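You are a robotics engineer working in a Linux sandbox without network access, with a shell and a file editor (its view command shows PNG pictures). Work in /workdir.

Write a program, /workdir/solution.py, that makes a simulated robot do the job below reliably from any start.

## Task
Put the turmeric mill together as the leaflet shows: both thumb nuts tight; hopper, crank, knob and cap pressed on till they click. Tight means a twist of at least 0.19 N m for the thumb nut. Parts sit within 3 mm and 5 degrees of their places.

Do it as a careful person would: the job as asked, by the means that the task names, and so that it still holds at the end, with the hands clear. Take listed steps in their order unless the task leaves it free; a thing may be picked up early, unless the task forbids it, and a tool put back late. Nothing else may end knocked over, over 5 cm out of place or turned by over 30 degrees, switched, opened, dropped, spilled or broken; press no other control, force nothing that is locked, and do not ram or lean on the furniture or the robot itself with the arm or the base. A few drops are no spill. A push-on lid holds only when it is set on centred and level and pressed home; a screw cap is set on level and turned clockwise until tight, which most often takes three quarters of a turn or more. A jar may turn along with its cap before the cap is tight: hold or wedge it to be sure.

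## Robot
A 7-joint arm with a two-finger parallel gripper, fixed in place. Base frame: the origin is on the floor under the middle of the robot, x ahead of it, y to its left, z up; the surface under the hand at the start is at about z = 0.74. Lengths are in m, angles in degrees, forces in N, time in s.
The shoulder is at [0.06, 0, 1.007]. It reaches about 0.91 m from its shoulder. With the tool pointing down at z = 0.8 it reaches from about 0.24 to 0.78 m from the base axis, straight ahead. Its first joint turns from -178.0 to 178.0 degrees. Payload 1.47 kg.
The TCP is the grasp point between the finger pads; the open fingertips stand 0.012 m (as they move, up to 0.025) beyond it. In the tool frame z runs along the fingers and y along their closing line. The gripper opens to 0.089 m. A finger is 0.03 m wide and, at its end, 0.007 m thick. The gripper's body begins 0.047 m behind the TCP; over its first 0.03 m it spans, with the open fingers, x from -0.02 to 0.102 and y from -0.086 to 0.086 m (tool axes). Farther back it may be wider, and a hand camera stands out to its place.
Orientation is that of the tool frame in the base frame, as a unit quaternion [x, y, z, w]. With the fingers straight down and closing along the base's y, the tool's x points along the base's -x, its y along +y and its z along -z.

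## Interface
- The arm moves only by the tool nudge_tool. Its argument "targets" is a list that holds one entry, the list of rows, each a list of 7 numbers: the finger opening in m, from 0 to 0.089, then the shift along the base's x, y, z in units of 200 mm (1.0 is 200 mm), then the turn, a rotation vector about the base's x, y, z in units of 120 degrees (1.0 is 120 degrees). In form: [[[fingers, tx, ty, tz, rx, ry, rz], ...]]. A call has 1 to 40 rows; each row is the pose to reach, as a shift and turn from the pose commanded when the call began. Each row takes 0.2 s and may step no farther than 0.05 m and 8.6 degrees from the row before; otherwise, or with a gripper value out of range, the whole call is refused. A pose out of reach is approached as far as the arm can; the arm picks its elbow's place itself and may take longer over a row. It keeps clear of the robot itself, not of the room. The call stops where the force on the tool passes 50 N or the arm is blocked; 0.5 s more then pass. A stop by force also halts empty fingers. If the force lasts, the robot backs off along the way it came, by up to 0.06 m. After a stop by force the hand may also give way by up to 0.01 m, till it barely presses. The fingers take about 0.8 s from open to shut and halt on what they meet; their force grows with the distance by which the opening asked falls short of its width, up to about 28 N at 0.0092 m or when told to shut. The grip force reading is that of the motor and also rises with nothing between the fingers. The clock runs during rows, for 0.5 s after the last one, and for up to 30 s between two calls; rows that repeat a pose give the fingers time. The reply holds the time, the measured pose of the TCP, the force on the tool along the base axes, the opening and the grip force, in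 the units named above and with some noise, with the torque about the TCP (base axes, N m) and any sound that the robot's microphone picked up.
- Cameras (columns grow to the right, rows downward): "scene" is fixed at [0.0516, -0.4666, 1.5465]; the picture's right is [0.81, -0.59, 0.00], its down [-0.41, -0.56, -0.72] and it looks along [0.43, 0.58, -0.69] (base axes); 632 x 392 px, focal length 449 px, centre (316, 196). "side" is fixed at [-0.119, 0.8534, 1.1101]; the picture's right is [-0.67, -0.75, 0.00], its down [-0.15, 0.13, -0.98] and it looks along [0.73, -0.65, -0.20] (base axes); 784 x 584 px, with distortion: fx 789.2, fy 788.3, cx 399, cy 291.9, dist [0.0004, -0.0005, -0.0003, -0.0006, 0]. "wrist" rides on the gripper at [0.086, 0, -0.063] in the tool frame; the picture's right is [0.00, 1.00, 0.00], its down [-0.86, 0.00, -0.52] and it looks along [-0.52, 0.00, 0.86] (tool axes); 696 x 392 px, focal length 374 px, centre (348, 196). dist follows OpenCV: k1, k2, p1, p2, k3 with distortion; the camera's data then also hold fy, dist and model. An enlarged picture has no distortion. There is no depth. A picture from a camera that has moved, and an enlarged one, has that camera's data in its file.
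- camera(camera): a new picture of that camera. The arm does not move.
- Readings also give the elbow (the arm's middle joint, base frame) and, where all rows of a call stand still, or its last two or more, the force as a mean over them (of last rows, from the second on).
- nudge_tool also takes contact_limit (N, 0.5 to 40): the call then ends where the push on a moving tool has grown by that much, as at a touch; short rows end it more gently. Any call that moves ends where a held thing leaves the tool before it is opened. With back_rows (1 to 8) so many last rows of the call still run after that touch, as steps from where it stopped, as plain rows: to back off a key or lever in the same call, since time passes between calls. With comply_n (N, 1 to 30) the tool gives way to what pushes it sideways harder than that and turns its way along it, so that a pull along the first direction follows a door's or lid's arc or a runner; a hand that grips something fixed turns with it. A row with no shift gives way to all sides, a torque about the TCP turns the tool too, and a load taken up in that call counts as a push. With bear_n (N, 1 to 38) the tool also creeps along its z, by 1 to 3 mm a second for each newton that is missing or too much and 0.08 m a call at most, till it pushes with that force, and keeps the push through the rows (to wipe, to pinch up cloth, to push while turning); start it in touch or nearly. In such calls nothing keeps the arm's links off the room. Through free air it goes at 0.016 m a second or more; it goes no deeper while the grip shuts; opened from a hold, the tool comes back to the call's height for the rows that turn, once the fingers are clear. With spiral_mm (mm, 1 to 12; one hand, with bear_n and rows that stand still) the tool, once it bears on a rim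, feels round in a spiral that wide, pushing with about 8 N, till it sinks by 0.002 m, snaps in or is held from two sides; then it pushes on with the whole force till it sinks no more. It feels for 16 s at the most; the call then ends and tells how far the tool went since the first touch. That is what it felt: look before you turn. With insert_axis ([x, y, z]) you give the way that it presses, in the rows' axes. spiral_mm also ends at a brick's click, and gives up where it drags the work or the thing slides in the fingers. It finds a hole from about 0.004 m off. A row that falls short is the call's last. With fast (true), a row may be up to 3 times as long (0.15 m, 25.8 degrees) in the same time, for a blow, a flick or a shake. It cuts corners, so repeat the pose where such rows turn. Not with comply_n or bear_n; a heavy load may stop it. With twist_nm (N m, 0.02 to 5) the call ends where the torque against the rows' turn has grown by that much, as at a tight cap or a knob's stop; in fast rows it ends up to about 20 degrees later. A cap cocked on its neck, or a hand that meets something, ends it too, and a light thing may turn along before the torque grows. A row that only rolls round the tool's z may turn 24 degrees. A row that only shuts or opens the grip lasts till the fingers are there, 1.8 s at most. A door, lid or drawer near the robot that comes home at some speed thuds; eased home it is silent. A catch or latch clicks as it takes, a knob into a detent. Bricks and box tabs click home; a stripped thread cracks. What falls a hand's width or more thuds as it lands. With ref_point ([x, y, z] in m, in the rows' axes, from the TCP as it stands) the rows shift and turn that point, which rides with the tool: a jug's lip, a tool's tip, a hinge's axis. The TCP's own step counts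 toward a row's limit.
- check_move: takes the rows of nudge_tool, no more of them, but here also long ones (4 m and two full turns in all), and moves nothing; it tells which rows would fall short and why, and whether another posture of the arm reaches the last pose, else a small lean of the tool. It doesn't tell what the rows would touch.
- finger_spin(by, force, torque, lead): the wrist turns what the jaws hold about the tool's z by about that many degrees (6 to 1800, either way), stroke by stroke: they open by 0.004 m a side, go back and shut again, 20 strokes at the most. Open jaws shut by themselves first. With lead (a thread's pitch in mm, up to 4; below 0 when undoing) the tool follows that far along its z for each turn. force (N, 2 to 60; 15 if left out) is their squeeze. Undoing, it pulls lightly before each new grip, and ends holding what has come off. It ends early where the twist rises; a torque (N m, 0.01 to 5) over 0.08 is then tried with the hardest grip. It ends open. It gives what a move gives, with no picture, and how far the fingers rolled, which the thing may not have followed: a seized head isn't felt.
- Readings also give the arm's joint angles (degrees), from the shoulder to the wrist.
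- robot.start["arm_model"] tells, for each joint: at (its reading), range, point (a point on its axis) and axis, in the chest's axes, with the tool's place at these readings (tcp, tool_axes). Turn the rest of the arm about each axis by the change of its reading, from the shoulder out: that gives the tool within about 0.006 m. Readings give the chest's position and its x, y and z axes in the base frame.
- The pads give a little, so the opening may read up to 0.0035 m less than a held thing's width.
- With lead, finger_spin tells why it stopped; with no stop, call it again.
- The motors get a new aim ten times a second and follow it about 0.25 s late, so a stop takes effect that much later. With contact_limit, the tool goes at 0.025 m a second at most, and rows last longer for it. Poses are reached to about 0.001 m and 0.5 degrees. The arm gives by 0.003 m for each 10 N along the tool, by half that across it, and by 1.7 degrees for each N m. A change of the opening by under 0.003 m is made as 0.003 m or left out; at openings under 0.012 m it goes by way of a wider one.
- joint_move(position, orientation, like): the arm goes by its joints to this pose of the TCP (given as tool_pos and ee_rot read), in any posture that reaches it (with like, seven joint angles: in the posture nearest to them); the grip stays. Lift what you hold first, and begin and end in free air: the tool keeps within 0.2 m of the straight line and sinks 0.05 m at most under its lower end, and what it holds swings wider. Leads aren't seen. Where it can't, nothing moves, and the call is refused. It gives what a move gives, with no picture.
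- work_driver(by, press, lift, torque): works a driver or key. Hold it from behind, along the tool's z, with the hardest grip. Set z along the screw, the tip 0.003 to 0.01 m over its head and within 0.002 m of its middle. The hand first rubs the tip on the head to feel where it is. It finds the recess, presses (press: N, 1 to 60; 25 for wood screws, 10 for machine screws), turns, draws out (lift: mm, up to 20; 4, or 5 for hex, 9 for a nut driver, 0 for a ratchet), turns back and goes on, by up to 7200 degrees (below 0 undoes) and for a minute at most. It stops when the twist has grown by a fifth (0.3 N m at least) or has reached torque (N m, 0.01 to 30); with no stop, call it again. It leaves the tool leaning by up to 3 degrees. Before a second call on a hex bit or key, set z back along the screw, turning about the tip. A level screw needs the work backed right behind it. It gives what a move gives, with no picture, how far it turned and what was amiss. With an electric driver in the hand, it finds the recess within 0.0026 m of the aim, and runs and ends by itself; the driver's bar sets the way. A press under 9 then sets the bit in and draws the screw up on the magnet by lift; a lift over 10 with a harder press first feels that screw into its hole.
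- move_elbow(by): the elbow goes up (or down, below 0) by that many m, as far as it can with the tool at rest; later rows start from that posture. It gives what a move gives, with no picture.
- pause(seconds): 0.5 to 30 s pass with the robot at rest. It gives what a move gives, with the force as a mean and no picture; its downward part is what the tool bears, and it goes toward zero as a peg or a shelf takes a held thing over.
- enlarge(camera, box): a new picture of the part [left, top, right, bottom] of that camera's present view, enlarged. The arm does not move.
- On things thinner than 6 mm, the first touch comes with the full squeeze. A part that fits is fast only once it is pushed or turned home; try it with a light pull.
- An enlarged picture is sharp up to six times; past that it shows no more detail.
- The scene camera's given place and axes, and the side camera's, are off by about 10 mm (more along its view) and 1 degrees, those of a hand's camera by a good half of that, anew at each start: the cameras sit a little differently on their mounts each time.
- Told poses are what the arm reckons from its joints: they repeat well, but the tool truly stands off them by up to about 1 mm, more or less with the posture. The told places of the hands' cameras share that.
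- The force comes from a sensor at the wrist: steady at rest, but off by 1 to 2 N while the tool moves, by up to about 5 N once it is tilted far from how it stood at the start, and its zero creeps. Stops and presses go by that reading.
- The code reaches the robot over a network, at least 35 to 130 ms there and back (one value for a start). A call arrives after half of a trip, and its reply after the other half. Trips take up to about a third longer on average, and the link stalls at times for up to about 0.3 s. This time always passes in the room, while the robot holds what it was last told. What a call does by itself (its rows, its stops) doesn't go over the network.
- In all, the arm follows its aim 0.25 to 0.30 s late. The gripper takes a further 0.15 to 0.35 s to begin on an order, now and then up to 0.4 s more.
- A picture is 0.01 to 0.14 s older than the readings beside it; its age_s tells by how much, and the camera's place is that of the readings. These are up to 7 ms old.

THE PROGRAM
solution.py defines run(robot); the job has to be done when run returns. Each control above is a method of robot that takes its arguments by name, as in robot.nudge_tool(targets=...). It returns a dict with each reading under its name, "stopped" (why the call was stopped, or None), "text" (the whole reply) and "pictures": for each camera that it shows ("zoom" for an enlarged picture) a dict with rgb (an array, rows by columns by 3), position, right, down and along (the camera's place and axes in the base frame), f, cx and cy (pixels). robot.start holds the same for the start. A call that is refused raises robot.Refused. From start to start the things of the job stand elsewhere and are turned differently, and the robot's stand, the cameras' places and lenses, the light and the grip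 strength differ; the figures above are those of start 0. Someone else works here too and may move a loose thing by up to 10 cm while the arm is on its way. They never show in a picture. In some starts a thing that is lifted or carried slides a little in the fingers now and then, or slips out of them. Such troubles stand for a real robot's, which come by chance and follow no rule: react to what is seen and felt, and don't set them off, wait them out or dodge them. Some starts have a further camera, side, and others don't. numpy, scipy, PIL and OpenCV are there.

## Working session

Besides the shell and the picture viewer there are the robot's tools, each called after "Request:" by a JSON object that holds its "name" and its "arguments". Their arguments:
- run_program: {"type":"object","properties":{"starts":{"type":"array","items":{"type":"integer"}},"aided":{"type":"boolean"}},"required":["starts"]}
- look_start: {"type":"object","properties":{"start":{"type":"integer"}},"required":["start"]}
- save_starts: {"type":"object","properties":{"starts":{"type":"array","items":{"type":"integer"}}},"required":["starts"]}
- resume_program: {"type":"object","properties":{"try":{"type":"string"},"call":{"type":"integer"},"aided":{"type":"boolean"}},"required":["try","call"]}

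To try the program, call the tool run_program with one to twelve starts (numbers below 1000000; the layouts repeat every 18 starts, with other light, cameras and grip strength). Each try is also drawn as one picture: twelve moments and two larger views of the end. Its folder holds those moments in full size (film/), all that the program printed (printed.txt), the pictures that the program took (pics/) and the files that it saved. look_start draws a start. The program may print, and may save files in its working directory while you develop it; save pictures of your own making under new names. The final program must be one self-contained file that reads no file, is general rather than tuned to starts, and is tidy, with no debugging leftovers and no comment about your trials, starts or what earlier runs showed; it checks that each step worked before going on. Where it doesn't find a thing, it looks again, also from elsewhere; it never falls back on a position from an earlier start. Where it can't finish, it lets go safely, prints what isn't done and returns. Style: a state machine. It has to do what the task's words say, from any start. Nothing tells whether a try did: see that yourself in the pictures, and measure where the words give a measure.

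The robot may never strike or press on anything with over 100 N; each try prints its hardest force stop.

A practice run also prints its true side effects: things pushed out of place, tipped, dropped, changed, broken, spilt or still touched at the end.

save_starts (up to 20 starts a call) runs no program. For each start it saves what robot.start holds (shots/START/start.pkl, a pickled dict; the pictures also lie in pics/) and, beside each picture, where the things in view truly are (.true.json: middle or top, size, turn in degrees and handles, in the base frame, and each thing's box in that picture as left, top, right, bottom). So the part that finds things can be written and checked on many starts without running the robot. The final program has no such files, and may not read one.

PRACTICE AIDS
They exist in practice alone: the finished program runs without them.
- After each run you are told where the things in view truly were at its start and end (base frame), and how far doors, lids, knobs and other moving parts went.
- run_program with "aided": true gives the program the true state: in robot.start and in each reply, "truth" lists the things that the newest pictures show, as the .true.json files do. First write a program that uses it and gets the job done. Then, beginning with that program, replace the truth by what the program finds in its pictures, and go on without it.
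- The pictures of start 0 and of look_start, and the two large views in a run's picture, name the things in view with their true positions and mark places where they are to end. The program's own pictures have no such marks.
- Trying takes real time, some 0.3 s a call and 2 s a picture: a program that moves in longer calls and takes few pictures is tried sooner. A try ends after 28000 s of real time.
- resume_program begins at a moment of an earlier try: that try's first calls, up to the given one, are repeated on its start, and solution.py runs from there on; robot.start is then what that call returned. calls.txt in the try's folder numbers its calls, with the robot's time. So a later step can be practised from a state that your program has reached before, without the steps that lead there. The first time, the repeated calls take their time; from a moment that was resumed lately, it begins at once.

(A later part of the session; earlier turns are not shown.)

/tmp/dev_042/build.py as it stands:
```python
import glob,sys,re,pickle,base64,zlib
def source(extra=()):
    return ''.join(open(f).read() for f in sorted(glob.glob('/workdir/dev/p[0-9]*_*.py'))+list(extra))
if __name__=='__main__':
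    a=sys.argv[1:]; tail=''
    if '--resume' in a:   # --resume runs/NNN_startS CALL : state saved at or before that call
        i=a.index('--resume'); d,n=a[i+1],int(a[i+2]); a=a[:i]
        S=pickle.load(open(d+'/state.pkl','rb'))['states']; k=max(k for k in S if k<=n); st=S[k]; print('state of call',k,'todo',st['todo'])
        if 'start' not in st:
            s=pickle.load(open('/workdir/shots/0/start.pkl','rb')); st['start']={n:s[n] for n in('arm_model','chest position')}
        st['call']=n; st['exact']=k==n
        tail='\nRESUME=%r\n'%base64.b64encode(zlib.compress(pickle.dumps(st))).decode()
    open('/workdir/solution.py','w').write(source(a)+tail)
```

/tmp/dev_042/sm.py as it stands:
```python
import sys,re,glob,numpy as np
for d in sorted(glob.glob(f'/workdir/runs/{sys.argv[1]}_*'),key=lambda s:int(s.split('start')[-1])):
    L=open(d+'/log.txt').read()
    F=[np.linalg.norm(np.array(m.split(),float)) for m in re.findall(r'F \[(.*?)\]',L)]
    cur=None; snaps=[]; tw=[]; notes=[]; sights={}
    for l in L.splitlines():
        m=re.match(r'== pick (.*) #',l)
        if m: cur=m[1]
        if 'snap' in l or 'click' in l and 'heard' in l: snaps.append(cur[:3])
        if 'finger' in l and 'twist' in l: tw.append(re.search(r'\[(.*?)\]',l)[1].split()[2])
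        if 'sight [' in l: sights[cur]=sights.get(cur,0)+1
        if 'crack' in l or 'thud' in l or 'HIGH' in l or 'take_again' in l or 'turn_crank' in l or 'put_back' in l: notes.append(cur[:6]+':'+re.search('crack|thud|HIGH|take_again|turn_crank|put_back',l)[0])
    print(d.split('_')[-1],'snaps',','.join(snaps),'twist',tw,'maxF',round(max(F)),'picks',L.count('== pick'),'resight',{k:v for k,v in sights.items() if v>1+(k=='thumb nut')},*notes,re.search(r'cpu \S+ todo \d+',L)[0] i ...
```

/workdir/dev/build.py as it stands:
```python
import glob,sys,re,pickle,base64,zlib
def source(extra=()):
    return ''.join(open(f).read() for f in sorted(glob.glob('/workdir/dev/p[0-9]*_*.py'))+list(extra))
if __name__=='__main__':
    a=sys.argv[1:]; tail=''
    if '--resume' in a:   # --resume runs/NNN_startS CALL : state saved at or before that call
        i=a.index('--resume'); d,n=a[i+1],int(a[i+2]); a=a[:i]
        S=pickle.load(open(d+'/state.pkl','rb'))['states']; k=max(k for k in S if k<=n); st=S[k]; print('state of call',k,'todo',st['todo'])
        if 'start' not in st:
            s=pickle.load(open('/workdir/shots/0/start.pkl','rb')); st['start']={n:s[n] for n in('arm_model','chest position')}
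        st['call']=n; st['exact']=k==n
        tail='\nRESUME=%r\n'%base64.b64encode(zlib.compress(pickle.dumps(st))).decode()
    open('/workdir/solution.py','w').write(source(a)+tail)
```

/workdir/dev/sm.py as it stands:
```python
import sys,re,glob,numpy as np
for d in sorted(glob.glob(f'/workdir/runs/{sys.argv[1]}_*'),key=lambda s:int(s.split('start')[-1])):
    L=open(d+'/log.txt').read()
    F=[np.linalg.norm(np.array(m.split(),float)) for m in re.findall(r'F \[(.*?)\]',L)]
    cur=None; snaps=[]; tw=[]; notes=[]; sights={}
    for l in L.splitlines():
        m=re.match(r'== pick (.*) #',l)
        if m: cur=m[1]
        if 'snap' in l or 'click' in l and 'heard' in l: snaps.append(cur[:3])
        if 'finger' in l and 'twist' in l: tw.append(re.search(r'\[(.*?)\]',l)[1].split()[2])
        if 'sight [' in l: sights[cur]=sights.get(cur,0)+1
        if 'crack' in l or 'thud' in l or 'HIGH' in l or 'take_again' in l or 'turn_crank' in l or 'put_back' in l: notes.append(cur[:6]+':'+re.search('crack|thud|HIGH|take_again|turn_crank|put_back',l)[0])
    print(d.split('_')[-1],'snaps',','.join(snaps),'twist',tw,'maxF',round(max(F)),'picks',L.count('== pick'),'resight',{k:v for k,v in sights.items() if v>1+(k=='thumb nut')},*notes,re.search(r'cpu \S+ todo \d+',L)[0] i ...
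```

Request:
{"name": "run_program", "arguments": {"starts": [106,107,108,109,110,111,112,113,114,115,116,117]}}

```text
start 106: the program ran to its end; ended at 1113 s after 535 calls; force stops 0; side effects: none; picture: runs/076_start106/film.png
truly, at the start (base frame, m): catch scoop middle [0.631, 0.24, 0.757], turned 22.0 degrees; six-sided ring burr middle [0.433, 0.081, 0.757], turned -32.0 degrees; mill spindle middle [0.74, 0.285, 0.808], turned -84.0 degrees; brass spacer middle [0.53, 0.308, 0.746], turned 39.0 degrees; cone burr middle [0.701, 0.089, 0.753], turned -105.0 degrees; feed auger middle [0.471, -0.01, 0.75], turned -122.0 degrees; bearing bridge middle [0.532, -0.246, 0.745], turned -53.0 degrees; flanged bush middle [0.494, -0.081, 0.749], turned -18.0 degrees; fineness ring middle [0.759, -0.245, 0.745], turned -171.0 degrees; brass hopper middle [0.741, 0.005, 0.762], turned 129.0 degrees; thumb nut middle [0.408, -0.239, 0.747], turned -66.0 degrees; thumb nut middle [0.811, -0.283, 0.747], turned -3.0 degrees; mill crank middle [0.724, -0.463, 0.752], turned 13.0 degrees; crank knob middle [0.631, -0.125, 0.753], turned -59.0 degrees; red spindle cap middle [0.72, -0.141, 0.747], turned -135.0 degrees
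truly, at the end (base frame, m): catch scoop middle [0.597, 0.024, 0.767], turned -90.0 degrees; six-sided ring burr middle [0.618, 0.025, 0.819], turned 30.0 degrees; mill spindle middle [0.619, 0.024, 0.861], turned -25.0 degrees; brass spacer middle [0.618, 0.025, 0.814], turned 113.0 degrees; cone burr middle [0.618, 0.025, 0.833], turned -16.0 degrees; feed auger middle [0.619, 0.025, 0.857], turned -71.0 degrees; bearing bridge middle [0.619, 0.025, 0.879], turned 90.0 degrees; flanged bush middle [0.619, 0.024, 0.884], turned 90.0 degrees; fineness ring middle [0.619, 0.024, 0.898], turned -64.0 degrees; brass hopper middle [0.618, 0.025, 0.842], turned -138.0 degrees; thumb nut middle [0.618, 0.075, 0.891], turned 35.0 degrees; thumb nut middle [0.618, -0.025, 0.891], turned -41.0 degrees; mill crank middle [0.619, -0.008, 0.916], turned -90.0 degrees; crank knob middle [0.619, -0.042, 0.931], turned -147.0 degrees; red spindle cap middle [0.619, 0.024, 0.924], turned -30.0 degrees
The mill is put together.

start 107: the program ran to its end; ended at 1164 s after 518 calls; force stops 0; side effects: none; picture: runs/076_start107/film.png
truly, at the start (base frame, m): catch scoop middle [0.705, 0.108, 0.757], turned -77.0 degrees; six-sided ring burr middle [0.578, 0.162, 0.757], turned 31.0 degrees; mill spindle middle [0.548, 0.327, 0.808], turned -111.0 degrees; brass spacer middle [0.388, 0.167, 0.746], turned 10.0 degrees; cone burr middle [0.648, 0.206, 0.753], turned 137.0 degrees; feed auger middle [0.497, 0.059, 0.75], turned 131.0 degrees; bearing bridge middle [0.58, -0.251, 0.745], turned -10.0 degrees; flanged bush middle [0.646, -0.374, 0.749], turned 10.0 degrees; fineness ring middle [0.68, -0.158, 0.745], turned -106.0 degrees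; brass hopper middle [0.799, -0.087, 0.762], turned -180.0 degrees; thumb nut middle [0.503, 0.142, 0.747], turned 86.0 degrees; thumb nut middle [0.552, -0.063, 0.747], turned 22.0 degrees; mill crank middle [0.771, 0.011, 0.752], turned 41.0 degrees; crank knob middle [0.457, -0.217, 0.753], turned 134.0 degrees; red spindle cap middle [0.605, -0.083, 0.747], turned 83.0 degrees; spindle holder middle [0.548, 0.327, 0.755], turned -111.0 degrees
truly, at the end (base frame, m): catch scoop middle [0.598, 0.024, 0.767], turned -90.0 degrees; six-sided ring burr middle [0.618, 0.025, 0.819], turned 89.0 degrees; mill spindle middle [0.618, 0.024, 0.861], turned -51.0 degrees; brass spacer middle [0.618, 0.025, 0.814], turned 50.0 degrees; cone burr middle [0.618, 0.025, 0.833], turned -161.0 degrees; feed auger middle [0.618, 0.025, 0.857], turned 176.0 degrees; bearing bridge middle [0.618, 0.024, 0.879], turned 90.0 degrees; flanged bush middle [0.619, 0.024, 0.884], turned 135.0 degrees; fineness ring middle [0.619, 0.024, 0.898], turned 3.0 degrees; brass hopper middle [0.618, 0.025, 0.842], turned -91.0 degrees; thumb nut middle [0.618, -0.025, 0.891], turned -43.0 degrees; thumb nut middle [0.618, 0.075, 0.891], turned 90.0 degrees; mill crank middle [0.618, -0.008, 0.916], turned -91.0 degrees; crank knob middle [0.618, -0.043, 0.931], turned 60.0 degrees; red spindle cap middle [0.619, 0.023, 0.924], turned 49.0 degrees
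The mill is put together.

start 108: the program ran to its end; ended at 1197 s after 541 calls; force stops 0; side effects: none; picture: runs/076_start108/film.png
truly, at the start (base frame, m): catch scoop middle [0.491, 0.313, 0.757], turned 116.0 degrees; six-sided ring burr middle [0.75, 0.221, 0.757], turned 54.0 degrees; mill spindle middle [0.64, 0.37, 0.808], turned -66.0 degrees; brass spacer middle [0.593, 0.512, 0.746], turned -42.0 degrees; cone burr middle [0.622, 0.242, 0.753], turned 93.0 degrees; feed auger middle [0.483, 0.004, 0.75], turned 173.0 degrees; bearing bridge middle [0.388, -0.062, 0.745], turned 84.0 degrees; flanged bush middle [0.431, -0.23, 0.749], turned 44.0 degrees; fineness ring middle [0.58, -0.215, 0.745], turned 170.0 degrees; brass hopper middle [0.799, 0.068, 0.762], turned 54.0 degrees; thumb nut middle [0.707, 0.135, 0.747], turned -96.0 degrees; thumb nut middle [0.569, -0.069, 0.747], turned 69.0 degrees; mill crank middle [0.496, 0.154, 0.752], turned -82.0 degrees; crank knob middle [0.553, 0.019, 0.753], turned -95.0 degrees; red spindle cap middle [0.714, -0.131, 0.747], turned 6.0 degrees
truly, at the end (base frame, m): catch scoop middle [0.598, 0.125, 0.767], turned -90.0 degrees; six-sided ring burr middle [0.618, 0.125, 0.819], turned 89.0 degrees; mill spindle middle [0.618, 0.125, 0.861], turned -7.0 degrees; brass spacer middle [0.618, 0.125, 0.814], turned 9.0 degrees; cone burr middle [0.618, 0.125, 0.833], turned -111.0 degrees; feed auger middle [0.618, 0.125, 0.857], turned -100.0 degrees; bearing bridge middle [0.618, 0.125, 0.879], turned 90.0 degrees; flanged bush middle [0.618, 0.125, 0.884], turned 164.0 degrees; fineness ring middle [0.618, 0.125, 0.898], turned -65.0 degrees; brass hopper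 middle [0.618, 0.125, 0.842], turned 141.0 degrees; thumb nut middle [0.618, 0.075, 0.891], turned -42.0 degrees; thumb nut middle [0.618, 0.175, 0.891], turned 150.0 degrees; mill crank middle [0.618, 0.093, 0.916], turned -90.0 degrees; crank knob middle [0.617, 0.058, 0.932], turned 52.0 degrees; red spindle cap middle [0.618, 0.124, 0.924], turned 111.0 degrees
! 395 bridge the arm was stopped on its way (stopped in row 10: the held thing left
! 915 fineness ring the fineness ring slipped out of the fingers
The mill is put together.

start 109: the program ran to its end; ended at 1088 s after 526 calls; force stops 0; side effects: none; picture: runs/076_start109/film.png
truly, at the start (base frame, m): catch scoop middle [0.43, 0.236, 0.757], turned -81.0 degrees; six-sided ring burr middle [0.526, 0.56, 0.757], turned 14.0 degrees; mill spindle middle [0.681, 0.337, 0.808], turned -74.0 degrees; brass spacer middle [0.537, 0.423, 0.746], turned -18.0 degrees; cone burr middle [0.684, 0.451, 0.753], turned 15.0 degrees; feed auger middle [0.48, 0.407, 0.75], turned -21.0 degrees; bearing bridge middle [0.719, 0.175, 0.745], turned -110.0 degrees; flanged bush middle [0.52, 0.139, 0.749], turned 36.0 degrees; fineness ring middle [0.387, 0.101, 0.745], turned 87.0 degrees; brass hopper middle [0.56, -0.188, 0.762], turned -81.0 degrees; thumb nut middle [0.735, -0.077, 0.747], turned 2.0 degrees; thumb nut middle [0.763, -0.263, 0.747], turned -156.0 degrees; mill crank middle [0.526, -0.089, 0.752], turned 159.0 degrees; crank knob middle [0.438, -0.166, 0.753], turned 24.0 degrees; red spindle cap middle [0.735, -0.032, 0.747], turned -173.0 degrees
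truly, at the end (base frame, m): catch scoop middle [0.598, 0.125, 0.767], turned -90.0 degrees; six-sided ring burr middle [0.618, 0.125, 0.819], turned 31.0 degrees; mill spindle middle [0.618, 0.124, 0.861], turned -14.0 degrees; brass spacer middle [0.618, 0.125, 0.814], turned 50.0 degrees; cone burr middle [0.618, 0.125, 0.833], turned 124.0 degrees; feed auger middle [0.618, 0.125, 0.857], turned 17.0 degrees; bearing bridge middle [0.618, 0.125, 0.879], turned -90.0 degrees; flanged bush middle [0.618, 0.124, 0.884], turned 135.0 degrees; fineness ring middle [0.618, 0.124, 0.898], turned -67.0 degrees; brass hopper middle [0.618, 0.125, 0.842], turned 24.0 degrees; thumb nut middle [0.618, 0.175, 0.891], turned 164.0 degrees; thumb nut middle [0.618, 0.075, 0.891], turned -86.0 degrees; mill crank middle [0.618, 0.092, 0.916], turned -90.0 degrees; crank knob middle [0.618, 0.058, 0.931], turned 59.0 degrees; red spindle cap middle [0.618, 0.124, 0.924], turned -83.0 degrees
The mill is put together.

start 110: the program ran to its end; ended at 1209 s after 561 calls; force stops 0; side effects: none; picture: runs/076_start110/film.png
truly, at the start (base frame, m): catch scoop middle [0.71, 0.231, 0.757], turned 73.0 degrees; six-sided ring burr middle [0.592, 0.187, 0.757], turned 41.0 degrees; mill spindle middle [0.648, 0.345, 0.808], turned -90.0 degrees; brass spacer middle [0.749, 0.37, 0.746], turned 42.0 degrees; cone burr middle [0.553, 0.371, 0.753], turned 151.0 degrees; feed auger middle [0.532, 0.101, 0.75], turned 14.0 degrees; bearing bridge middle [0.554, -0.328, 0.745], turned -31.0 degrees; flanged bush middle [0.485, 0.107, 0.749], turned -61.0 degrees; fineness ring middle [0.67, -0.352, 0.745], turned 146.0 degrees; brass hopper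 middle [0.549, -0.164, 0.762], turned -10.0 degrees; thumb nut middle [0.453, -0.241, 0.747], turned -95.0 degrees; thumb nut middle [0.416, 0.033, 0.747], turned 33.0 degrees; mill crank middle [0.672, -0.06, 0.752], turned -61.0 degrees; crank knob middle [0.737, -0.212, 0.753], turned 32.0 degrees; red spindle cap middle [0.531, 0.036, 0.747], turned 0.0 degrees; lemon scent wick middle [0.538, -0.45, 0.758], turned -90.0 degrees
truly, at the end (base frame, m): catch scoop middle [0.598, 0.075, 0.767], turned -90.0 degrees; six-sided ring burr middle [0.618, 0.075, 0.819], turned -150.0 degrees; mill spindle middle [0.618, 0.075, 0.861], turned -30.0 degrees; brass spacer middle [0.618, 0.075, 0.814], turned 129.0 degrees; cone burr middle [0.618, 0.075, 0.833], turned -162.0 degrees; feed auger middle [0.618, 0.075, 0.857], turned 23.0 degrees; bearing bridge middle [0.618, 0.075, 0.879], turned 90.0 degrees; flanged bush middle [0.618, 0.075, 0.884], turned -13.0 degrees; fineness ring middle [0.618, 0.075, 0.898], turned -90.0 degrees; brass hopper middle [0.618, 0.075, 0.842], turned 96.0 degrees; thumb nut middle [0.618, 0.025, 0.891], turned 5.0 degrees; thumb nut middle [0.618, 0.125, 0.891], turned 100.0 degrees; mill crank middle [0.618, 0.043, 0.916], turned -91.0 degrees; crank knob middle [0.618, 0.008, 0.931], turned -135.0 degrees; red spindle cap middle [0.618, 0.074, 0.924], turned 104.0 degrees
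! 470 bridge the arm was stopped on its way (stopped in row 18: the held thing left
The mill is put together.

start 111: the program ran to its end; ended at 1118 s after 495 calls; force stops 0; side effects: none; picture: runs/076_start111/film.png
truly, at the start (base frame, m): catch scoop middle [0.534, 0.09, 0.757], turned 178.0 degrees; six-sided ring burr middle [0.67, 0.091, 0.757], turned 92.0 degrees; mill spindle middle [0.561, 0.231, 0.808], turned -107.0 degrees; brass spacer middle [0.65, 0.327, 0.746], turned 138.0 degrees; cone burr middle [0.381, 0.024, 0.753], turned 98.0 degrees; feed auger middle [0.466, 0.325, 0.75], turned 126.0 degrees; bearing bridge middle [0.653, -0.267, 0.745], turned -127.0 degrees; flanged bush middle [0.452, -0.099, 0.749], turned 87.0 degrees; fineness ring middle [0.748, -0.295, 0.745], turned 40.0 degrees; brass hopper middle [0.747, -0.041, 0.762], turned 20.0 degrees; thumb nut middle [0.551, -0.357, 0.747], turned 150.0 degrees; thumb nut middle [0.566, -0.2, 0.747], turned -137.0 degrees; mill crank middle [0.837, -0.308, 0.752], turned 63.0 degrees; crank knob middle [0.52, -0.11, 0.753], turned 169.0 degrees; red spindle cap middle [0.804, -0.239, 0.747], turned -174.0 degrees
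truly, at the end (base frame, m): catch scoop middle [0.598, -0.025, 0.767], turned -90.0 degrees; six-sided ring burr middle [0.618, -0.025, 0.819], turned -30.0 degrees; mill spindle middle [0.618, -0.026, 0.861], turned 132.0 degrees; brass spacer middle [0.618, -0.025, 0.814], turned 7.0 degrees; cone burr middle [0.618, -0.025, 0.833], turned 20.0 degrees; feed auger middle [0.618, -0.025, 0.857], turned -11.0 degrees; bearing bridge middle [0.618, -0.026, 0.879], turned 90.0 degrees; flanged bush middle [0.619, -0.026, 0.884], turned 10.0 degrees; fineness ring middle [0.619, -0.026, 0.898], turned -26.0 degrees; brass hopper middle [0.618, -0.025, 0.842], turned -69.0 degrees; thumb nut middle [0.618, 0.025, 0.891], turned -106.0 degrees; thumb nut middle [0.618, -0.075, 0.891], turned 130.0 degrees; mill crank middle [0.618, -0.058, 0.916], turned -91.0 degrees; crank knob middle [0.617, -0.093, 0.931], turned 32.0 degrees; red spindle cap middle [0.618, -0.026, 0.924], turned 140.0 degrees
The mill is put together.

start 112: the program ran to its end; ended at 1119 s after 507 calls; force stops 0; side effects: none; picture: runs/076_start112/film.png
truly, at the start (base frame, m): catch scoop middle [0.717, 0.229, 0.757], turned 151.0 degrees; six-sided ring burr middle [0.607, 0.204, 0.757], turned 146.0 degrees; mill spindle middle [0.667, 0.39, 0.808], turned -85.0 degrees; brass spacer middle [0.462, 0.244, 0.746], turned -83.0 degrees; cone burr middle [0.451, 0.297, 0.753], turned -2.0 degrees; feed auger middle [0.624, -0.041, 0.75], turned -71.0 degrees; bearing bridge middle [0.851, -0.293, 0.745], turned -47.0 degrees; flanged bush middle [0.459, -0.15, 0.749], turned 167.0 degrees; fineness ring middle [0.644, -0.128, 0.745], turned 57.0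 degrees; brass hopper middle [0.393, 0.158, 0.762], turned -131.0 degrees; thumb nut middle [0.727, 0.111, 0.747], turned 177.0 degrees; thumb nut middle [0.639, -0.339, 0.747], turned -22.0 degrees; mill crank middle [0.503, -0.072, 0.752], turned -90.0 degrees; crank knob middle [0.564, -0.036, 0.753], turned -161.0 degrees; red spindle cap middle [0.618, -0.197, 0.747], turned -65.0 degrees
truly, at the end (base frame, m): catch scoop middle [0.598, 0.075, 0.767], turned -90.0 degrees; six-sided ring burr middle [0.618, 0.075, 0.819], turned 150.0 degrees; mill spindle middle [0.618, 0.074, 0.861], turned -25.0 degrees; brass spacer middle [0.618, 0.075, 0.814], turned -73.0 degrees; cone burr middle [0.618, 0.075, 0.833], turned 70.0 degrees; feed auger middle [0.618, 0.075, 0.857], turned -44.0 degrees; bearing bridge middle [0.618, 0.075, 0.879], turned -90.0 degrees; flanged bush middle [0.619, 0.074, 0.884], turned -90.0 degrees; fineness ring middle [0.619, 0.074, 0.898], turned 155.0 degrees; brass hopper middle [0.618, 0.075, 0.842], turned -69.0 degrees; thumb nut middle [0.618, 0.125, 0.891], turned -132.0 degrees; thumb nut middle [0.618, 0.025, 0.891], turned 78.0 degrees; mill crank middle [0.618, 0.042, 0.916], turned -91.0 degrees; crank knob middle [0.618, 0.007, 0.931], turned -28.0 degrees; red spindle cap middle [0.619, 0.073, 0.924], turned 39.0 degrees
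The mill is put together.

start 113: the program ran to its end; ended at 1520 s after 759 calls; force stops 0; side effects: none; picture: runs/076_start113/film.png
truly, at the start (base frame, m): catch scoop middle [0.556, 0.185, 0.757], turned 114.0 degrees; six-sided ring burr middle [0.435, 0.008, 0.757], turned 66.0 degrees; mill spindle middle [0.554, 0.32, 0.808], turned -78.0 degrees; brass spacer middle [0.694, 0.202, 0.746], turned -8.0 degrees; cone burr middle [0.705, 0.285, 0.753], turned 64.0 degrees; feed auger middle [0.702, 0.072, 0.75], turned 151.0 degrees; bearing bridge middle [0.498, -0.248, 0.745], turned 65.0 degrees; flanged bush middle [0.506, 0.061, 0.749], turned 40.0 degrees; fineness ring middle [0.625, -0.113, 0.745], turned -65.0 degrees; brass hopper middle [0.767, -0.393, 0.762], turned -8.0 degrees; thumb nut middle [0.697, 0.15, 0.747], turned 142.0 degrees; thumb nut middle [0.709, -0.006, 0.747], turned -170.0 degrees; mill crank middle [0.773, -0.003, 0.752], turned 84.0 degrees; crank knob middle [0.642, -0.347, 0.753], turned -106.0 degrees; red spindle cap middle [0.691, -0.257, 0.747], turned 122.0 degrees
truly, at the end (base frame, m): catch scoop middle [0.597, 0.024, 0.767], turned -90.0 degrees; six-sided ring burr middle [0.618, 0.025, 0.819], turned 150.0 degrees; mill spindle middle [0.618, 0.024, 0.861], turned -8.0 degrees; brass spacer middle [0.618, 0.025, 0.814], turned 34.0 degrees; cone burr middle [0.618, 0.025, 0.833], turned 102.0 degrees; feed auger middle [0.618, 0.025, 0.857], turned -123.0 degrees; bearing bridge middle [0.618, 0.025, 0.879], turned -90.0 degrees; flanged bush middle [0.618, 0.024, 0.884], turned 135.0 degrees; fineness ring middle [0.618, 0.024, 0.898], turned 118.0 degrees; brass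 hopper middle [0.618, 0.025, 0.842], turned 67.0 degrees; thumb nut middle [0.618, -0.025, 0.891], turned 81.0 degrees; thumb nut middle [0.618, 0.075, 0.891], turned -106.0 degrees; mill crank middle [0.618, -0.008, 0.916], turned -90.0 degrees; crank knob middle [0.618, -0.043, 0.931], turned 180.0 degrees; red spindle cap middle [0.618, 0.023, 0.924], turned -132.0 degrees
! 554 bush the bush hangs askew in the fingers
! 599 bush the bush hangs askew in the fingers
! 1084 fineness ring the fineness ring hangs askew in the fingers
! 1138 fineness ring the fineness ring hangs askew in the fingers
! 1272 crank the crank hangs askew in the fingers
The mill is put together.

start 114: the program ran to its end; ended at 1278 s after 607 calls; force stops 0; side effects: none; picture: runs/076_start114/film.png
truly, at the start (base frame, m): catch scoop middle [0.456, 0.073, 0.757], turned 59.0 degrees; six-sided ring burr middle [0.629, 0.327, 0.757], turned -42.0 degrees; mill spindle middle [0.644, 0.194, 0.808], turned -97.0 degrees; brass spacer middle [0.703, 0.277, 0.746], turned -159.0 degrees; cone burr middle [0.574, 0.432, 0.753], turned -135.0 degrees; feed auger middle [0.728, 0.164, 0.75], turned -99.0 degrees; bearing bridge middle [0.517, -0.065, 0.745], turned -81.0 degrees; flanged bush middle [0.707, -0.147, 0.749], turned -80.0 degrees; fineness ring middle [0.683, -0.437, 0.745], turned -76.0 degrees; brass hopper middle [0.881, -0.098, 0.762], turned -23.0 degrees; thumb nut middle [0.769, -0.238, 0.747], turned 152.0 degrees; thumb nut middle [0.893, -0.223, 0.747], turned 53.0 degrees; mill crank middle [0.633, -0.145, 0.752], turned 81.0 degrees; crank knob middle [0.709, -0.32, 0.753], turned -29.0 degrees; red spindle cap middle [0.429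, -0.164, 0.747], turned -123.0 degrees
truly, at the end (base frame, m): catch scoop middle [0.647, 0.025, 0.767], turned -90.0 degrees; six-sided ring burr middle [0.668, 0.025, 0.819], turned -30.0 degrees; mill spindle middle [0.668, 0.024, 0.861], turned -20.0 degrees; brass spacer middle [0.668, 0.025, 0.814], turned -119.0 degrees; cone burr middle [0.668, 0.025, 0.833], turned -89.0 degrees; feed auger middle [0.668, 0.024, 0.857], turned 31.0 degrees; bearing bridge middle [0.668, 0.025, 0.879], turned -90.0 degrees; flanged bush middle [0.668, 0.024, 0.884], turned 21.0 degrees; fineness ring middle [0.668, 0.024, 0.898], turned 43.0 degrees; brass hopper middle [0.668, 0.025, 0.842], turned 38.0 degrees; thumb nut middle [0.668, 0.075, 0.891], turned -128.0 degrees; thumb nut middle [0.668, -0.025, 0.891], turned -121.0 degrees; mill crank middle [0.668, -0.008, 0.916], turned -90.0 degrees; crank knob middle [0.668, -0.043, 0.931], turned 46.0 degrees; red spindle cap middle [0.668, 0.023, 0.924], turned -21.0 degrees; spindle holder middle [0.644, 0.194, 0.755], turned -97.0 degrees
! 1018 cap the arm was stopped on its way (stopped in row 9: the held thing left 
The mill is put together.

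start 115: the program ran to its end; ended at 1014 s after 467 calls; force stops 0; side effects: none; picture: runs/076_start115/film.png
truly, at the start (base frame, m): catch scoop middle [0.445, 0.01, 0.757], turned 115.0 degrees; six-sided ring burr middle [0.606, -0.061, 0.757], turned 78.0 degrees; mill spindle middle [0.572, 0.381, 0.808], turned -72.0 degrees; brass spacer middle [0.31, 0.258, 0.746], turned 126.0 degrees; cone burr middle [0.465, 0.298, 0.753], turned -156.0 degrees; feed auger middle [0.595, 0.554, 0.75], turned 166.0 degrees; bearing bridge middle [0.671, 0.242, 0.745], turned 96.0 degrees; flanged bush middle [0.712, -0.231, 0.749], turned 87.0 degrees; fineness ring middle [0.568, -0.252, 0.745], turned -66.0 degrees; brass hopper middle [0.556, -0.163, 0.762], turned 111.0 degrees; thumb nut middle [0.415, 0.228, 0.747], turned -5.0 degrees; thumb nut middle [0.544, -0.312, 0.747], turned 5.0 degrees; mill crank middle [0.437, -0.333, 0.752], turned -55.0 degrees; crank knob middle [0.42, -0.092, 0.753], turned -47.0 degrees; red spindle cap middle [0.887, -0.127, 0.747], turned 109.0 degrees
truly, at the end (base frame, m): catch scoop middle [0.597, 0.075, 0.767], turned -90.0 degrees; six-sided ring burr middle [0.618, 0.075, 0.819], turned 90.0 degrees; mill spindle middle [0.618, 0.074, 0.861], turned -12.0 degrees; brass spacer middle [0.618, 0.075, 0.814], turned 156.0 degrees; cone burr middle [0.618, 0.075, 0.833], turned -104.0 degrees; feed auger middle [0.618, 0.075, 0.857], turned -115.0 degrees; bearing bridge middle [0.618, 0.075, 0.879], turned 90.0 degrees; flanged bush middle [0.618, 0.074, 0.884], turned -168.0 degrees; fineness ring middle [0.618, 0.074, 0.898], turned 52.0 degrees; brass hopper middle [0.618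, 0.075, 0.842], turned -144.0 degrees; thumb nut middle [0.618, 0.025, 0.891], turned 34.0 degrees; thumb nut middle [0.618, 0.125, 0.891], turned 144.0 degrees; mill crank middle [0.618, 0.042, 0.916], turned -91.0 degrees; crank knob middle [0.617, 0.007, 0.931], turned -44.0 degrees; red spindle cap middle [0.618, 0.074, 0.924], turned -85.0 degrees
The mill is put together.

start 116: the program ran to its end; ended at 1162 s after 566 calls; force stops 0; side effects: none; picture: runs/076_start116/film.png
truly, at the start (base frame, m): catch scoop middle [0.493, 0.454, 0.757], turned -28.0 degrees; six-sided ring burr middle [0.693, 0.475, 0.757], turned 171.0 degrees; mill spindle middle [0.527, 0.319, 0.808], turned -121.0 degrees; brass spacer middle [0.438, 0.327, 0.746], turned 101.0 degrees; cone burr middle [0.481, 0.136, 0.753], turned -134.0 degrees; feed auger middle [0.378, 0.206, 0.75], turned 58.0 degrees; bearing bridge middle [0.353, -0.281, 0.745], turned -133.0 degrees; flanged bush middle [0.525, -0.257, 0.749], turned -84.0 degrees; fineness ring middle [0.496, -0.01, 0.745], turned -175.0 degrees; brass hopper middle [0.698, -0.184, 0.762], turned -169.0 degrees; thumb nut middle [0.643, -0.072, 0.747], turned -172.0 degrees; thumb nut middle [0.705, 0.147, 0.747], turned 124.0 degrees; mill crank middle [0.457, 0.072, 0.752], turned 14.0 degrees; crank knob middle [0.376, -0.089, 0.753], turned 61.0 degrees; red spindle cap middle [0.517, -0.108, 0.747], turned -161.0 degrees; spindle holder middle [0.527, 0.319, 0.755], turned -121.0 degrees
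truly, at the end (base frame, m): catch scoop middle [0.598, 0.075, 0.767], turned -90.0 degrees; six-sided ring burr middle [0.618, 0.075, 0.819], turned -150.0 degrees; mill spindle middle [0.619, 0.074, 0.861], turned -61.0 degrees; brass spacer middle [0.618, 0.075, 0.814], turned -161.0 degrees; cone burr middle [0.618, 0.075, 0.833], turned -67.0 degrees; feed auger middle [0.619, 0.075, 0.857], turned 113.0 degrees; bearing bridge middle [0.619, 0.075, 0.879], turned 90.0 degrees; flanged bush middle [0.619, 0.074, 0.884], turned 39.0 degrees; fineness ring middle [0.619, 0.074, 0.898], turned -62.0 degrees; brass hopper middle [0.618, 0.075, 0.842], turned -57.0 degrees; thumb nut middle [0.618, 0.025, 0.891], turned -21.0 degrees; thumb nut middle [0.618, 0.125, 0.891], turned 146.0 degrees; mill crank middle [0.618, 0.042, 0.916], turned -91.0 degrees; crank knob middle [0.618, 0.008, 0.931], turned -15.0 degrees; red spindle cap middle [0.619, 0.074, 0.924], turned -51.0 degrees; spindle holder middle [0.526, 0.319, 0.755], turned -121.0 degrees
! 238 cone burr what the fingers met is not as wide as the cone burr
! 345 hopper the arm was stopped on its way (stopped in row 5: the held thing left 
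! 685 thumb nut the arm was stopped on its way (stopped in row 13: the held thing left
! 985 cap the arm was stopped on its way (stopped in row 4: the held thing left 
The mill is put together.

start 117: the program ran to its end; ended at 1529 s after 725 calls; force stops 0; side effects: none; picture: runs/076_start117/film.png
truly, at the start (base frame, m): catch scoop middle [0.531, 0.39, 0.757], turned 42.0 degrees; six-sided ring burr middle [0.579, 0.568, 0.757], turned 111.0 degrees; mill spindle middle [0.691, 0.378, 0.808], turned -63.0 degrees; brass spacer middle [0.494, 0.296, 0.746], turned 11.0 degrees; cone burr middle [0.486, 0.209, 0.753], turned 86.0 degrees; feed auger middle [0.67, 0.172, 0.75], turned 172.0 degrees; bearing bridge middle [0.759, -0.136, 0.745], turned -100.0 degrees; flanged bush middle [0.554, -0.127, 0.749], turned 70.0 degrees; fineness ring middle [0.391, 0.073, 0.745], turned 73.0 degrees; brass hopper middle [0.724, -0.323, 0.762], turned -177.0 degrees; thumb nut middle [0.707, 0.093, 0.747], turned -123.0 degrees; thumb nut middle [0.657, -0.147, 0.747], turned 94.0 degrees; mill crank middle [0.484, 0.109, 0.752], turned 137.0 degrees; crank knob middle [0.599, -0.348, 0.753], turned -11.0 degrees; red spindle cap middle [0.575, -0.277, 0.747], turned 39.0 degrees
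truly, at the end (base frame, m): catch scoop middle [0.597, 0.075, 0.767], turned -90.0 degrees; six-sided ring burr middle [0.618, 0.074, 0.819], turned 90.0 degrees; mill spindle middle [0.618, 0.074, 0.861], turned -3.0 degrees; brass spacer middle [0.618, 0.075, 0.814], turned 51.0 degrees; cone burr middle [0.618, 0.075, 0.833], turned 155.0 degrees; feed auger middle [0.618, 0.075, 0.857], turned -105.0 degrees; bearing bridge middle [0.617, 0.075, 0.879], turned 90.0 degrees; flanged bush middle [0.618, 0.074, 0.884], turned -180.0 degrees; fineness ring middle [0.618, 0.074, 0.898], turned -68.0 degrees; brass hopper middle [0.618, 0.075, 0.842], turned -55.0 degrees; thumb nut middle [0.618, 0.125, 0.891], turned -89.0 degrees; thumb nut middle [0.618, 0.025, 0.891], turned -180.0 degrees; mill crank middle [0.618, 0.042, 0.916], turned -90.0 degrees; crank knob middle [0.618, 0.007, 0.931], turned 172.0 degrees; red spindle cap middle [0.617, 0.073, 0.924], turned -97.0 degrees
! 349 auger the arm was stopped on its way (stopped in row 15: the held thing left
! 1074 cap the arm was stopped on its way (stopped in row 25: the held thing left
! 1154 cap the arm was stopped on its way (stopped in row 25: the held thing left
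! 1279 cap the arm was stopped on its way (stopped in row 8: the held thing left 
The mill is put together.
```

```bash
cd /workdir; python3 dev/build.py && cp solution.py dev/solution_076_clean.py && cp dev/solution_047_clean.py solution.py; python3 dev/sm.py 076 | cut -c1-260; grep -c REBEND runs/076_*/log.txt | tr '\n' ' '; grep -h "REBEND\|REFUSED\|pop" runs/076_*/log.txt | cut -c1-200; sed -n '/== pick bush/,/== pick thumb/p' runs/076_start113/log.txt | cut -c1-150 | head -60
```

```text
start106 snaps hop,cra,cap,kno twist ['145.', '141.8'] maxF 29 picks 20 resight {'thumb nut': 3} knob:turn_crank cpu 103.84 todo 0
start107 snaps hop,cra,cap,kno twist ['143.8', '144.1'] maxF 35 picks 19 resight {} knob:turn_crank cpu 107.49 todo 0
start108 snaps hop,cra,cap,kno twist ['144.3', '145.5'] maxF 29 picks 21 resight {'thumb nut': 3} thumb :HIGH cpu 122.26 todo 0
start109 snaps hop,cra,cap,kno twist ['146.', '146.3'] maxF 29 picks 19 resight {'fineness ring': 3} knob:turn_crank cpu 92.57 todo 0
start110 snaps hop,cra,cap,kno twist ['145.', '144.2'] maxF 35 picks 22 resight {'thumb nut': 3} knob:turn_crank cpu 99.67 todo 0
start111 snaps hop,cra,cap,kno twist ['144.1', '144.6'] maxF 25 picks 18 resight {} knob:turn_crank cpu 121.15 todo 0
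start112 snaps hop,cra,cap,kno twist ['143.2', '143.6'] maxF 36 picks 19 resight {} knob:turn_crank cpu 113.35 todo 0
start113 snaps hop,cra,cap,kno twist ['137.1', '144.4'] maxF 28 picks 25 resight {'ring burr': 2, 'spacer': 2, 'cone burr': 2, 'auger': 2, 'bridge': 2, 'thumb nut': 4, 'crank': 5} bush:put_back bush:put_back finene:put_back finene:put_back crank:put_back crank
start114 snaps hop,cra,cap,kno twist ['145.4', '143.1'] maxF 31 picks 26 resight {} cpu 115.46 todo 0
start115 snaps hop,cra,cap,kno twist ['146.1', '145.2'] maxF 26 picks 18 resight {} cpu 81.14 todo 0
start116 snaps hop,cra,cap,kno twist ['144.5', '145.6'] maxF 23 picks 21 resight {} thumb :thud knob:turn_crank cpu 116.9 todo 0
start117 snaps hop,cra,cap,kno twist ['144.3', '144.9'] maxF 24 picks 26 resight {'ring burr': 2, 'bridge': 2, 'fineness ring': 2, 'knob': 2} auger:thud thumb :HIGH cap:thud cap:thud knob:turn_crank cpu 198.85 todo 0
runs/076_start106/log.txt:0 runs/076_start107/log.txt:0 runs/076_start108/log.txt:0 runs/076_start109/log.txt:0 runs/076_start110/log.txt:0 runs/076_start111/log.txt:0 runs/076_start112/log.txt:0 runs/076_start113/log.txt:0 runs/076_start114/log.txt:0 runs/076_start115/log.txt:0 runs/076_start116/log.txt:0 runs/076_start117/log.txt:0 == pick bush #67 t 104.5 [0.507, 0.062, 0.74] tilt 0 lean 0 cost 2.16 [ 0.49 -0.07  0.74]
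  found [-0.12 -0.18 -0.17] [0. 0. 0.] 0.93 s008
   #75 nudge_ 5 t 118.7 [ -37.5 -112.6   11.3] F [-0.1  0.4  0.7] w 38.4  
  set_down bush #77 t 121.7
  route 1 11 z 91 cpu 0.05
  inhand [-0.98 -0.01  0.  ] [-0.  -0.1 -0. ] 0.92  [  93.6 -126.    14.3] s009
   #80 nudge_ 2 t 126.5 [  93.  -124.8   -0.3] F [-0.1 -0.1  0.8] w 22.8 stopped in row 5: the force on the tool changed by as much a 
== pick scoop #82 t 129.1 [0.538, 0.177, 0.74] tilt 0 lean 0 cost 0.76 [0.46 0.16 0.74]
  stock + scoop(0.63,0.15)0.66 -  s010
  found [ 0.81 -0.35 -0.  ] [0.  0.  0.1] 0.02 s011
  search scoop #88 t 138.4
== pick scoop #88 t 138.4 [0.614, 0.143, 0.74] tilt 0 lean 0 cost 4.63 [0.47 0.14 0.74]
  stock + thumb nut(0.70,0.15)0.66 - thumb nut(0.70,0.15)0.39 s012
  found [-1.02 -0.3  -0.08] [0.  0.  0.3] 0.82 s013
   #96 nudge_ 5 t 152.9 [-139.    44.    12.1] F [0.1 0.4 0.4] w 22.0  
  set_down scoop #98 t 155.8
  route 1 15 z 93 cpu 0.06
  inhand [-0.01 -0.04 -0.74] [ 0.  -0.4 -0. ] 0.96  [-111.4 -148.5   16.3] s014
   #101 nudge_ 2 t 162.3 [-111.8 -148.1    0.6] F [0.4 0.4 0.6] w 14.0 stopped in row 5: the force on the tool changed by as much a 
== pick scoop #103 t 165.1 [0.471, 0.136, 0.74] tilt 0 lean 15 cost 2.81 seat
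  found [-0.   -0.02  0.07] [ 0.   0.  -0.1] 0.68 s015
   #110 nudge_ 5 t 177.3 [-159.3 -150.2   16.5] F [0.  0.4 0.2] w 30.0  
  slide_in scoop #112 t 180.5
  route 1 17 z 96 cpu 0.07
  inhand [-0.34 -0.23 -0.09] [ 0. -0. -0.] 0.66  [  0.1 -75.2  22.2] s016
  sight [-0.02  0.79  9.91] [0.89] s017
   #117 nudge_ 3 t 188.0 [  0.6 -64.9  11.6] F [-1.1  0.6  0.1] w 14.0 stopped in row 5: the force on the tool changed by as much a 
   #119 nudge_ 3 t 190.8 [  0.5 -65.1  11.6] F [-0.5  0.6 -0.7] w 14.0 stopped in row 5: the force on the tool changed by as much a 
   #121 nudge_ 3 t 193.9 [ -0.1 -58.9  12.6] F [-0.1  0.9 -0.5] w 14.0  
   #122 nudge_ 6 t 197.6 [-0.5  5.6 12.2] F [-1.5  1.9  0.2] w 14.0 stopped in row 16: the force on the tool changed by as much  
   #123 nudge_ 3 t 198.8 [-0.7  5.6 10.2] F [-0.7  0.7  0.5] w 14.0  
  measure scoop 1 [ 0.75 -0.13  0.  ] [ 0.  -0.3  0.4] 0.73 s018
== pick spindle #129 t 206.6 [0.555, 0.321, 0.744] tilt 0 lean 0 cost 0.42 seat
  found [-0.79 -0.48 -0.  ] [-0.   0.3 -0. ] 0.79 s019
   #136 nudge_ 5 t 217.8 [-295.9  -64.3   89.5] F [0.1 0.4 0.1] w 26.0  
  lower_in spindle #138 t 221.0
  route 3 21 z 197 cpu 0.14
  inhand [ 0.7   0.09 -0.  ] [-0.  0.  0.] 0.76  [ -0.9   0.1 139.7] s020
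  sight [-0.02 -0.33 96.  ] [0.72] s021
   #143 nudge_ 6 t 231.9 [ 0.5  1.2 56.5] F [ 2.4 -0.5 -0.2] w 9.6  
  measure spindle 1 [-0.45 -0.21  0.  ] [ 0.2 -0.1  0. ] 0.8 s022
== pick spacer #149 t 237.7 [0.695, 0.202, 0.74] tilt 0 lean 0 cost 0.94 seat
  found [ 0.01  0.11 -0.04] [0. 0. 0.] 0.91 s023
   #157 nudge_ 5 t 250.1 [-177.3   76.4    2.2] F [0.2 0.5 0. ] w 31.6  
  lower_in spacer #159 t 253.2
  route 1 25 z 83 cpu 0.08
  inhand [-1.43 -0.03  0.  ] [-0.  -0.1 -0. ] 0.85  [  1.9  24.  212.9] s024
  sight [  0.02  -0.37 184.92] [0.75, 0.83] s025
   #165 nudge_ 6 t 264.1 [  0.1   0.4 175.8] F [-0.3  0.5  0.7] w 16.0 stopped in row 6: the force on the tool changed by as much a 
   #166 nudge_ 6 t 265.3 [ -0.4  -0.  175.8] F [-0.2  0.4  1. ] w 16.0 stopped in row 3: the force on the tool changed by as much a 
  route 1 6 z 222 cpu 0.02
  inhand [-0.05 -0.01  0.  ] [-0.  -0.1 -0. ] 0.83  [ -0.1  23.  216.3] s026
  sight [ -0.09  -0.27 185.03] [0.74, 0.83] s027
   #173 nudge_ 6 t 272.9 [ -0.2  -0.4 175.9] F [0.1 0.6 0.6] w 15.6 stopped in row 6: the force on the tool changed by as much a 
   #174 nudge_ 6 t 274.1 [  0.4  -1.2 175.7] F [ 0.2  0.5 -0.2] w 15.6 stopped in row 3: the force on the tool changed by as much a 
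   #175 nudge_ 9 2.5 t 295.3 [  0.2  -1.  110.2] F [-0.3 -0.5  8.8] w 15.6  
   #176 nudge_ 6 t 296.5 [ -0.3  -2.6 113.9] F [ 2.2 -0.2 -0.1] w 15.6  
  measure spacer 1 [-0.34 -0.02  0.  ] [0.4 0.1 0. ] 0.93 s028
== pick cone burr #182 t 303.3 [0.707, 0.286, 0.74] tilt 0 lean 0 cost 0.82 seat
  found [-0.02 -0.01 -0.11] [0. 0. 0.] 0.89 s029
```

```bash
cd /workdir && ls dev && python3 dev/build.py && wc -l solution.py && diff solution.py dev/solution_076_clean.py && echo same; awk '{ if (length($0)>125) print FILENAME": "FNR": "length($0) }' solution.py | head; head -c 3000 runs/076_start113/log.txt
```

```text
__pycache__
bak047
bak070
bak076
build.py
ed.py
fake.py
fix0.pkl
fix1.pkl
fix12.pkl
fix15.pkl
fix2.pkl
fix3.pkl
fix4.pkl
fix6.pkl
fix7.pkl
fix9.pkl
judge.py
lg.sh
lib0.py
m_mill.py
m_parts.py
meas.py
mills.pkl
mont.py
mount0.pkl
mounts.pkl
p0_head.py
p1_shapes.py
p2_parts.py
p3_vision.py
p4_arm.py
p5_plan.py
p6_bench.py
p7_hand.py
p8_job.py
par.sh
sm.py
solution_047_clean.py
solution_076_clean.py
t_a.py
t_bend.py
t_cover.py
t_cover2.py
t_cover3.py
t_cover4.py
t_dim.py
t_dim2.py
t_exam.py
t_find.py
t_hit.py
t_hit2.py
t_j6.py
t_j6b.py
t_leaf.py
t_look.py
t_out.py
t_parts.py
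t_peg.py
t_plan.py
t_rec.py
t_rec2.py
t_sc.py
t_spacer.py
t_state.py
t_stock.py
t_study.py
t_sup.py
t_why.py
x_askew.py
x_blind.py
x_corner.py
x_dev.py
x_drag.py
x_drop.py
x_e1.py
x_e2.py
x_lib.py
x_pop.py
x_stop.py
x_survey.py
x_swing.py
x_t.py
x_toss.py
x_views.py
x_views2.py
2604 solution.py
same
solution.py: 1413: 126
  survey  #0 t 0.0
mount [3.85 9.42 3.67] [ 0.03 -0.29 -0.16] mill [619.25  25.4  740.13] -89.89 0.66
  stock + cap(0.69,-0.26)0.96 thumb nut(0.71,-0.01)0.88 thumb nut(0.70,0.15)0.86 knob(0.64,-0.35,T90)0.85 spindle h(0.55,0.32)0.83 ring burr(0.44,0.01)0.83 bush(0.51,0.06)0.82 scoop(0.56,0.19)0.81 bridge(0.50,-0.25)0.80 hopper(0.77,-0.39)0.76 cone burr(0.71,0.29)0.73 fineness (0.63,-0.11)0.70 auger(0.70,0.07)0.70 spacer(0.70,0.20)0.69 crank(0.77,-0.00)0.67 spindle(0.55,0.32)0.83 -  s001
clutter 1870 near 1681 leaflet [(array([0.756, 0.316, 0.742]), 0.78)]
== pick ring burr #37 t 44.2 [0.436, 0.008, 0.74] tilt 0 lean 0 cost 2.8 seat
  found [ 0.07 -0.02  0.11] [ 0.  0. -0.] 0.87 s002
   #44 nudge_ 5 t 71.4 [  17.  -183.1   24.1] F [0.1 0.4 0.3] w 52.0  
  lower_in ring burr #46 t 74.4
  route 22 20 z 172 cpu 0.87
  inhand [-0.52 -0.06 -0.  ] [ 0.   0.3 -0. ] 0.78  [  0.7  -0.4 102.1] s003
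  sight [-0.16 -0.04 87.96] [0.69] s004
   #51 nudge_ 6 t 82.5 [-0.1 -0.1 87.9] F [-0.3 -0.1  0.2] w 36.0 stopped in row 3: the force on the tool changed by as much a 
   #52 nudge_ 6 t 83.7 [-0.3  0.5 87.9] F [-0.4  0.1  0.7] w 36.0 stopped in row 3: the force on the tool changed by as much a 
  route 1 6 z 145 cpu 0.04
  inhand [-0.06  0.01  0.  ] [ 0.   0.2 -0. ] 0.75  [ -0.1  -1.1 105. ] s005
  sight [-0.02  0.11 88.04] [0.68] s006
   #58 nudge_ 6 t 89.3 [-0.1  0.8 87.5] F [-0.7  0.5  0.7] w 36.0 stopped in row 3: the force on the tool changed by as much a 
   #59 nudge_ 6 t 90.5 [-0.3 -0.5 87.6] F [ 0.1 -0.1  0.8] w 36.0 stopped in row 3: the force on the tool changed by as much a 
   #60 nudge_ 9 2.5 t 97.0 [ 2.9  0.6 65.1] F [0.2 0.2 0.2] w 36.0 stopped in row 3: it sank and bears again, or is held from t 
   #61 nudge_ 6 t 98.0 [ 2.7  0.4 66.5] F [-0.1  0.1 -1.2] w 36.0  
  measure ring burr 1 [ 0.19 -0.36  0.  ] [-0.  -0.1 -0.3] 0.93 s007
== pick bush #67 t 104.5 [0.507, 0.062, 0.74] tilt 0 lean 0 cost 2.16 [ 0.49 -0.07  0.74]
  found [-0.12 -0.18 -0.17] [0. 0. 0.] 0.93 s008
   #75 nudge_ 5 t 118.7 [ -37.5 -112.6   11.3] F [-0.1  0.4  0.7] w 38.4  
  set_down bush #77 t 121.7
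  route 1 11 z 91 cpu 0.05
  inhand [-0.98 -0.01  0.  ] [-0.  -0.1 -0. ] 0.92  [  93.6 -126.    14.3] s009
   #80 nudge_ 2 t 126.5 [  93.  -124.8   -0.3] F [-0.1 -0.1  0.8] w 22.8 stopped in row 5: the force on the tool changed by as much a 
== pick scoop #82 t 129.1 [0.538, 0.177, 0.74] tilt 0 lean 0 cost 0.76 [0.46 0.16 0.74]
  stock + scoop(0.63,0.15)0.66 -  s010
  found [ 0.81 -0.35 -0.  ] [0.  0.  0.1] 0.02 s011
  search scoop #88 t 138.4
== pick scoop #88 t 138.4 [0.614, 0.143, 0.74] tilt 0 lean 0 cost 4.63 [0.47 0.14 0.74]
  stock + thumb nut(0.70,0.15)0.66 - thumb nut(0.70,0.15)0.39 s012
  found [-1.02 -0.3  -0.08] [0.  0.  0.3] 0.82 s013
   #96 nudge_ 5 t 152.9 [-139.    44.    12.1] F [0.1 0.4 0.4] w 22.0  
  set_down scoop #98 t 155.8
  route 1 15 z 93 cpu 0.06
  inhand [-0.01 -0.04 -0.74] [ 0.  -0.4 -0. ] 0.96  [-111.4 -148.5   16.3] s014
   #101 nudge_ 2 t 162.3 [-111.8
```

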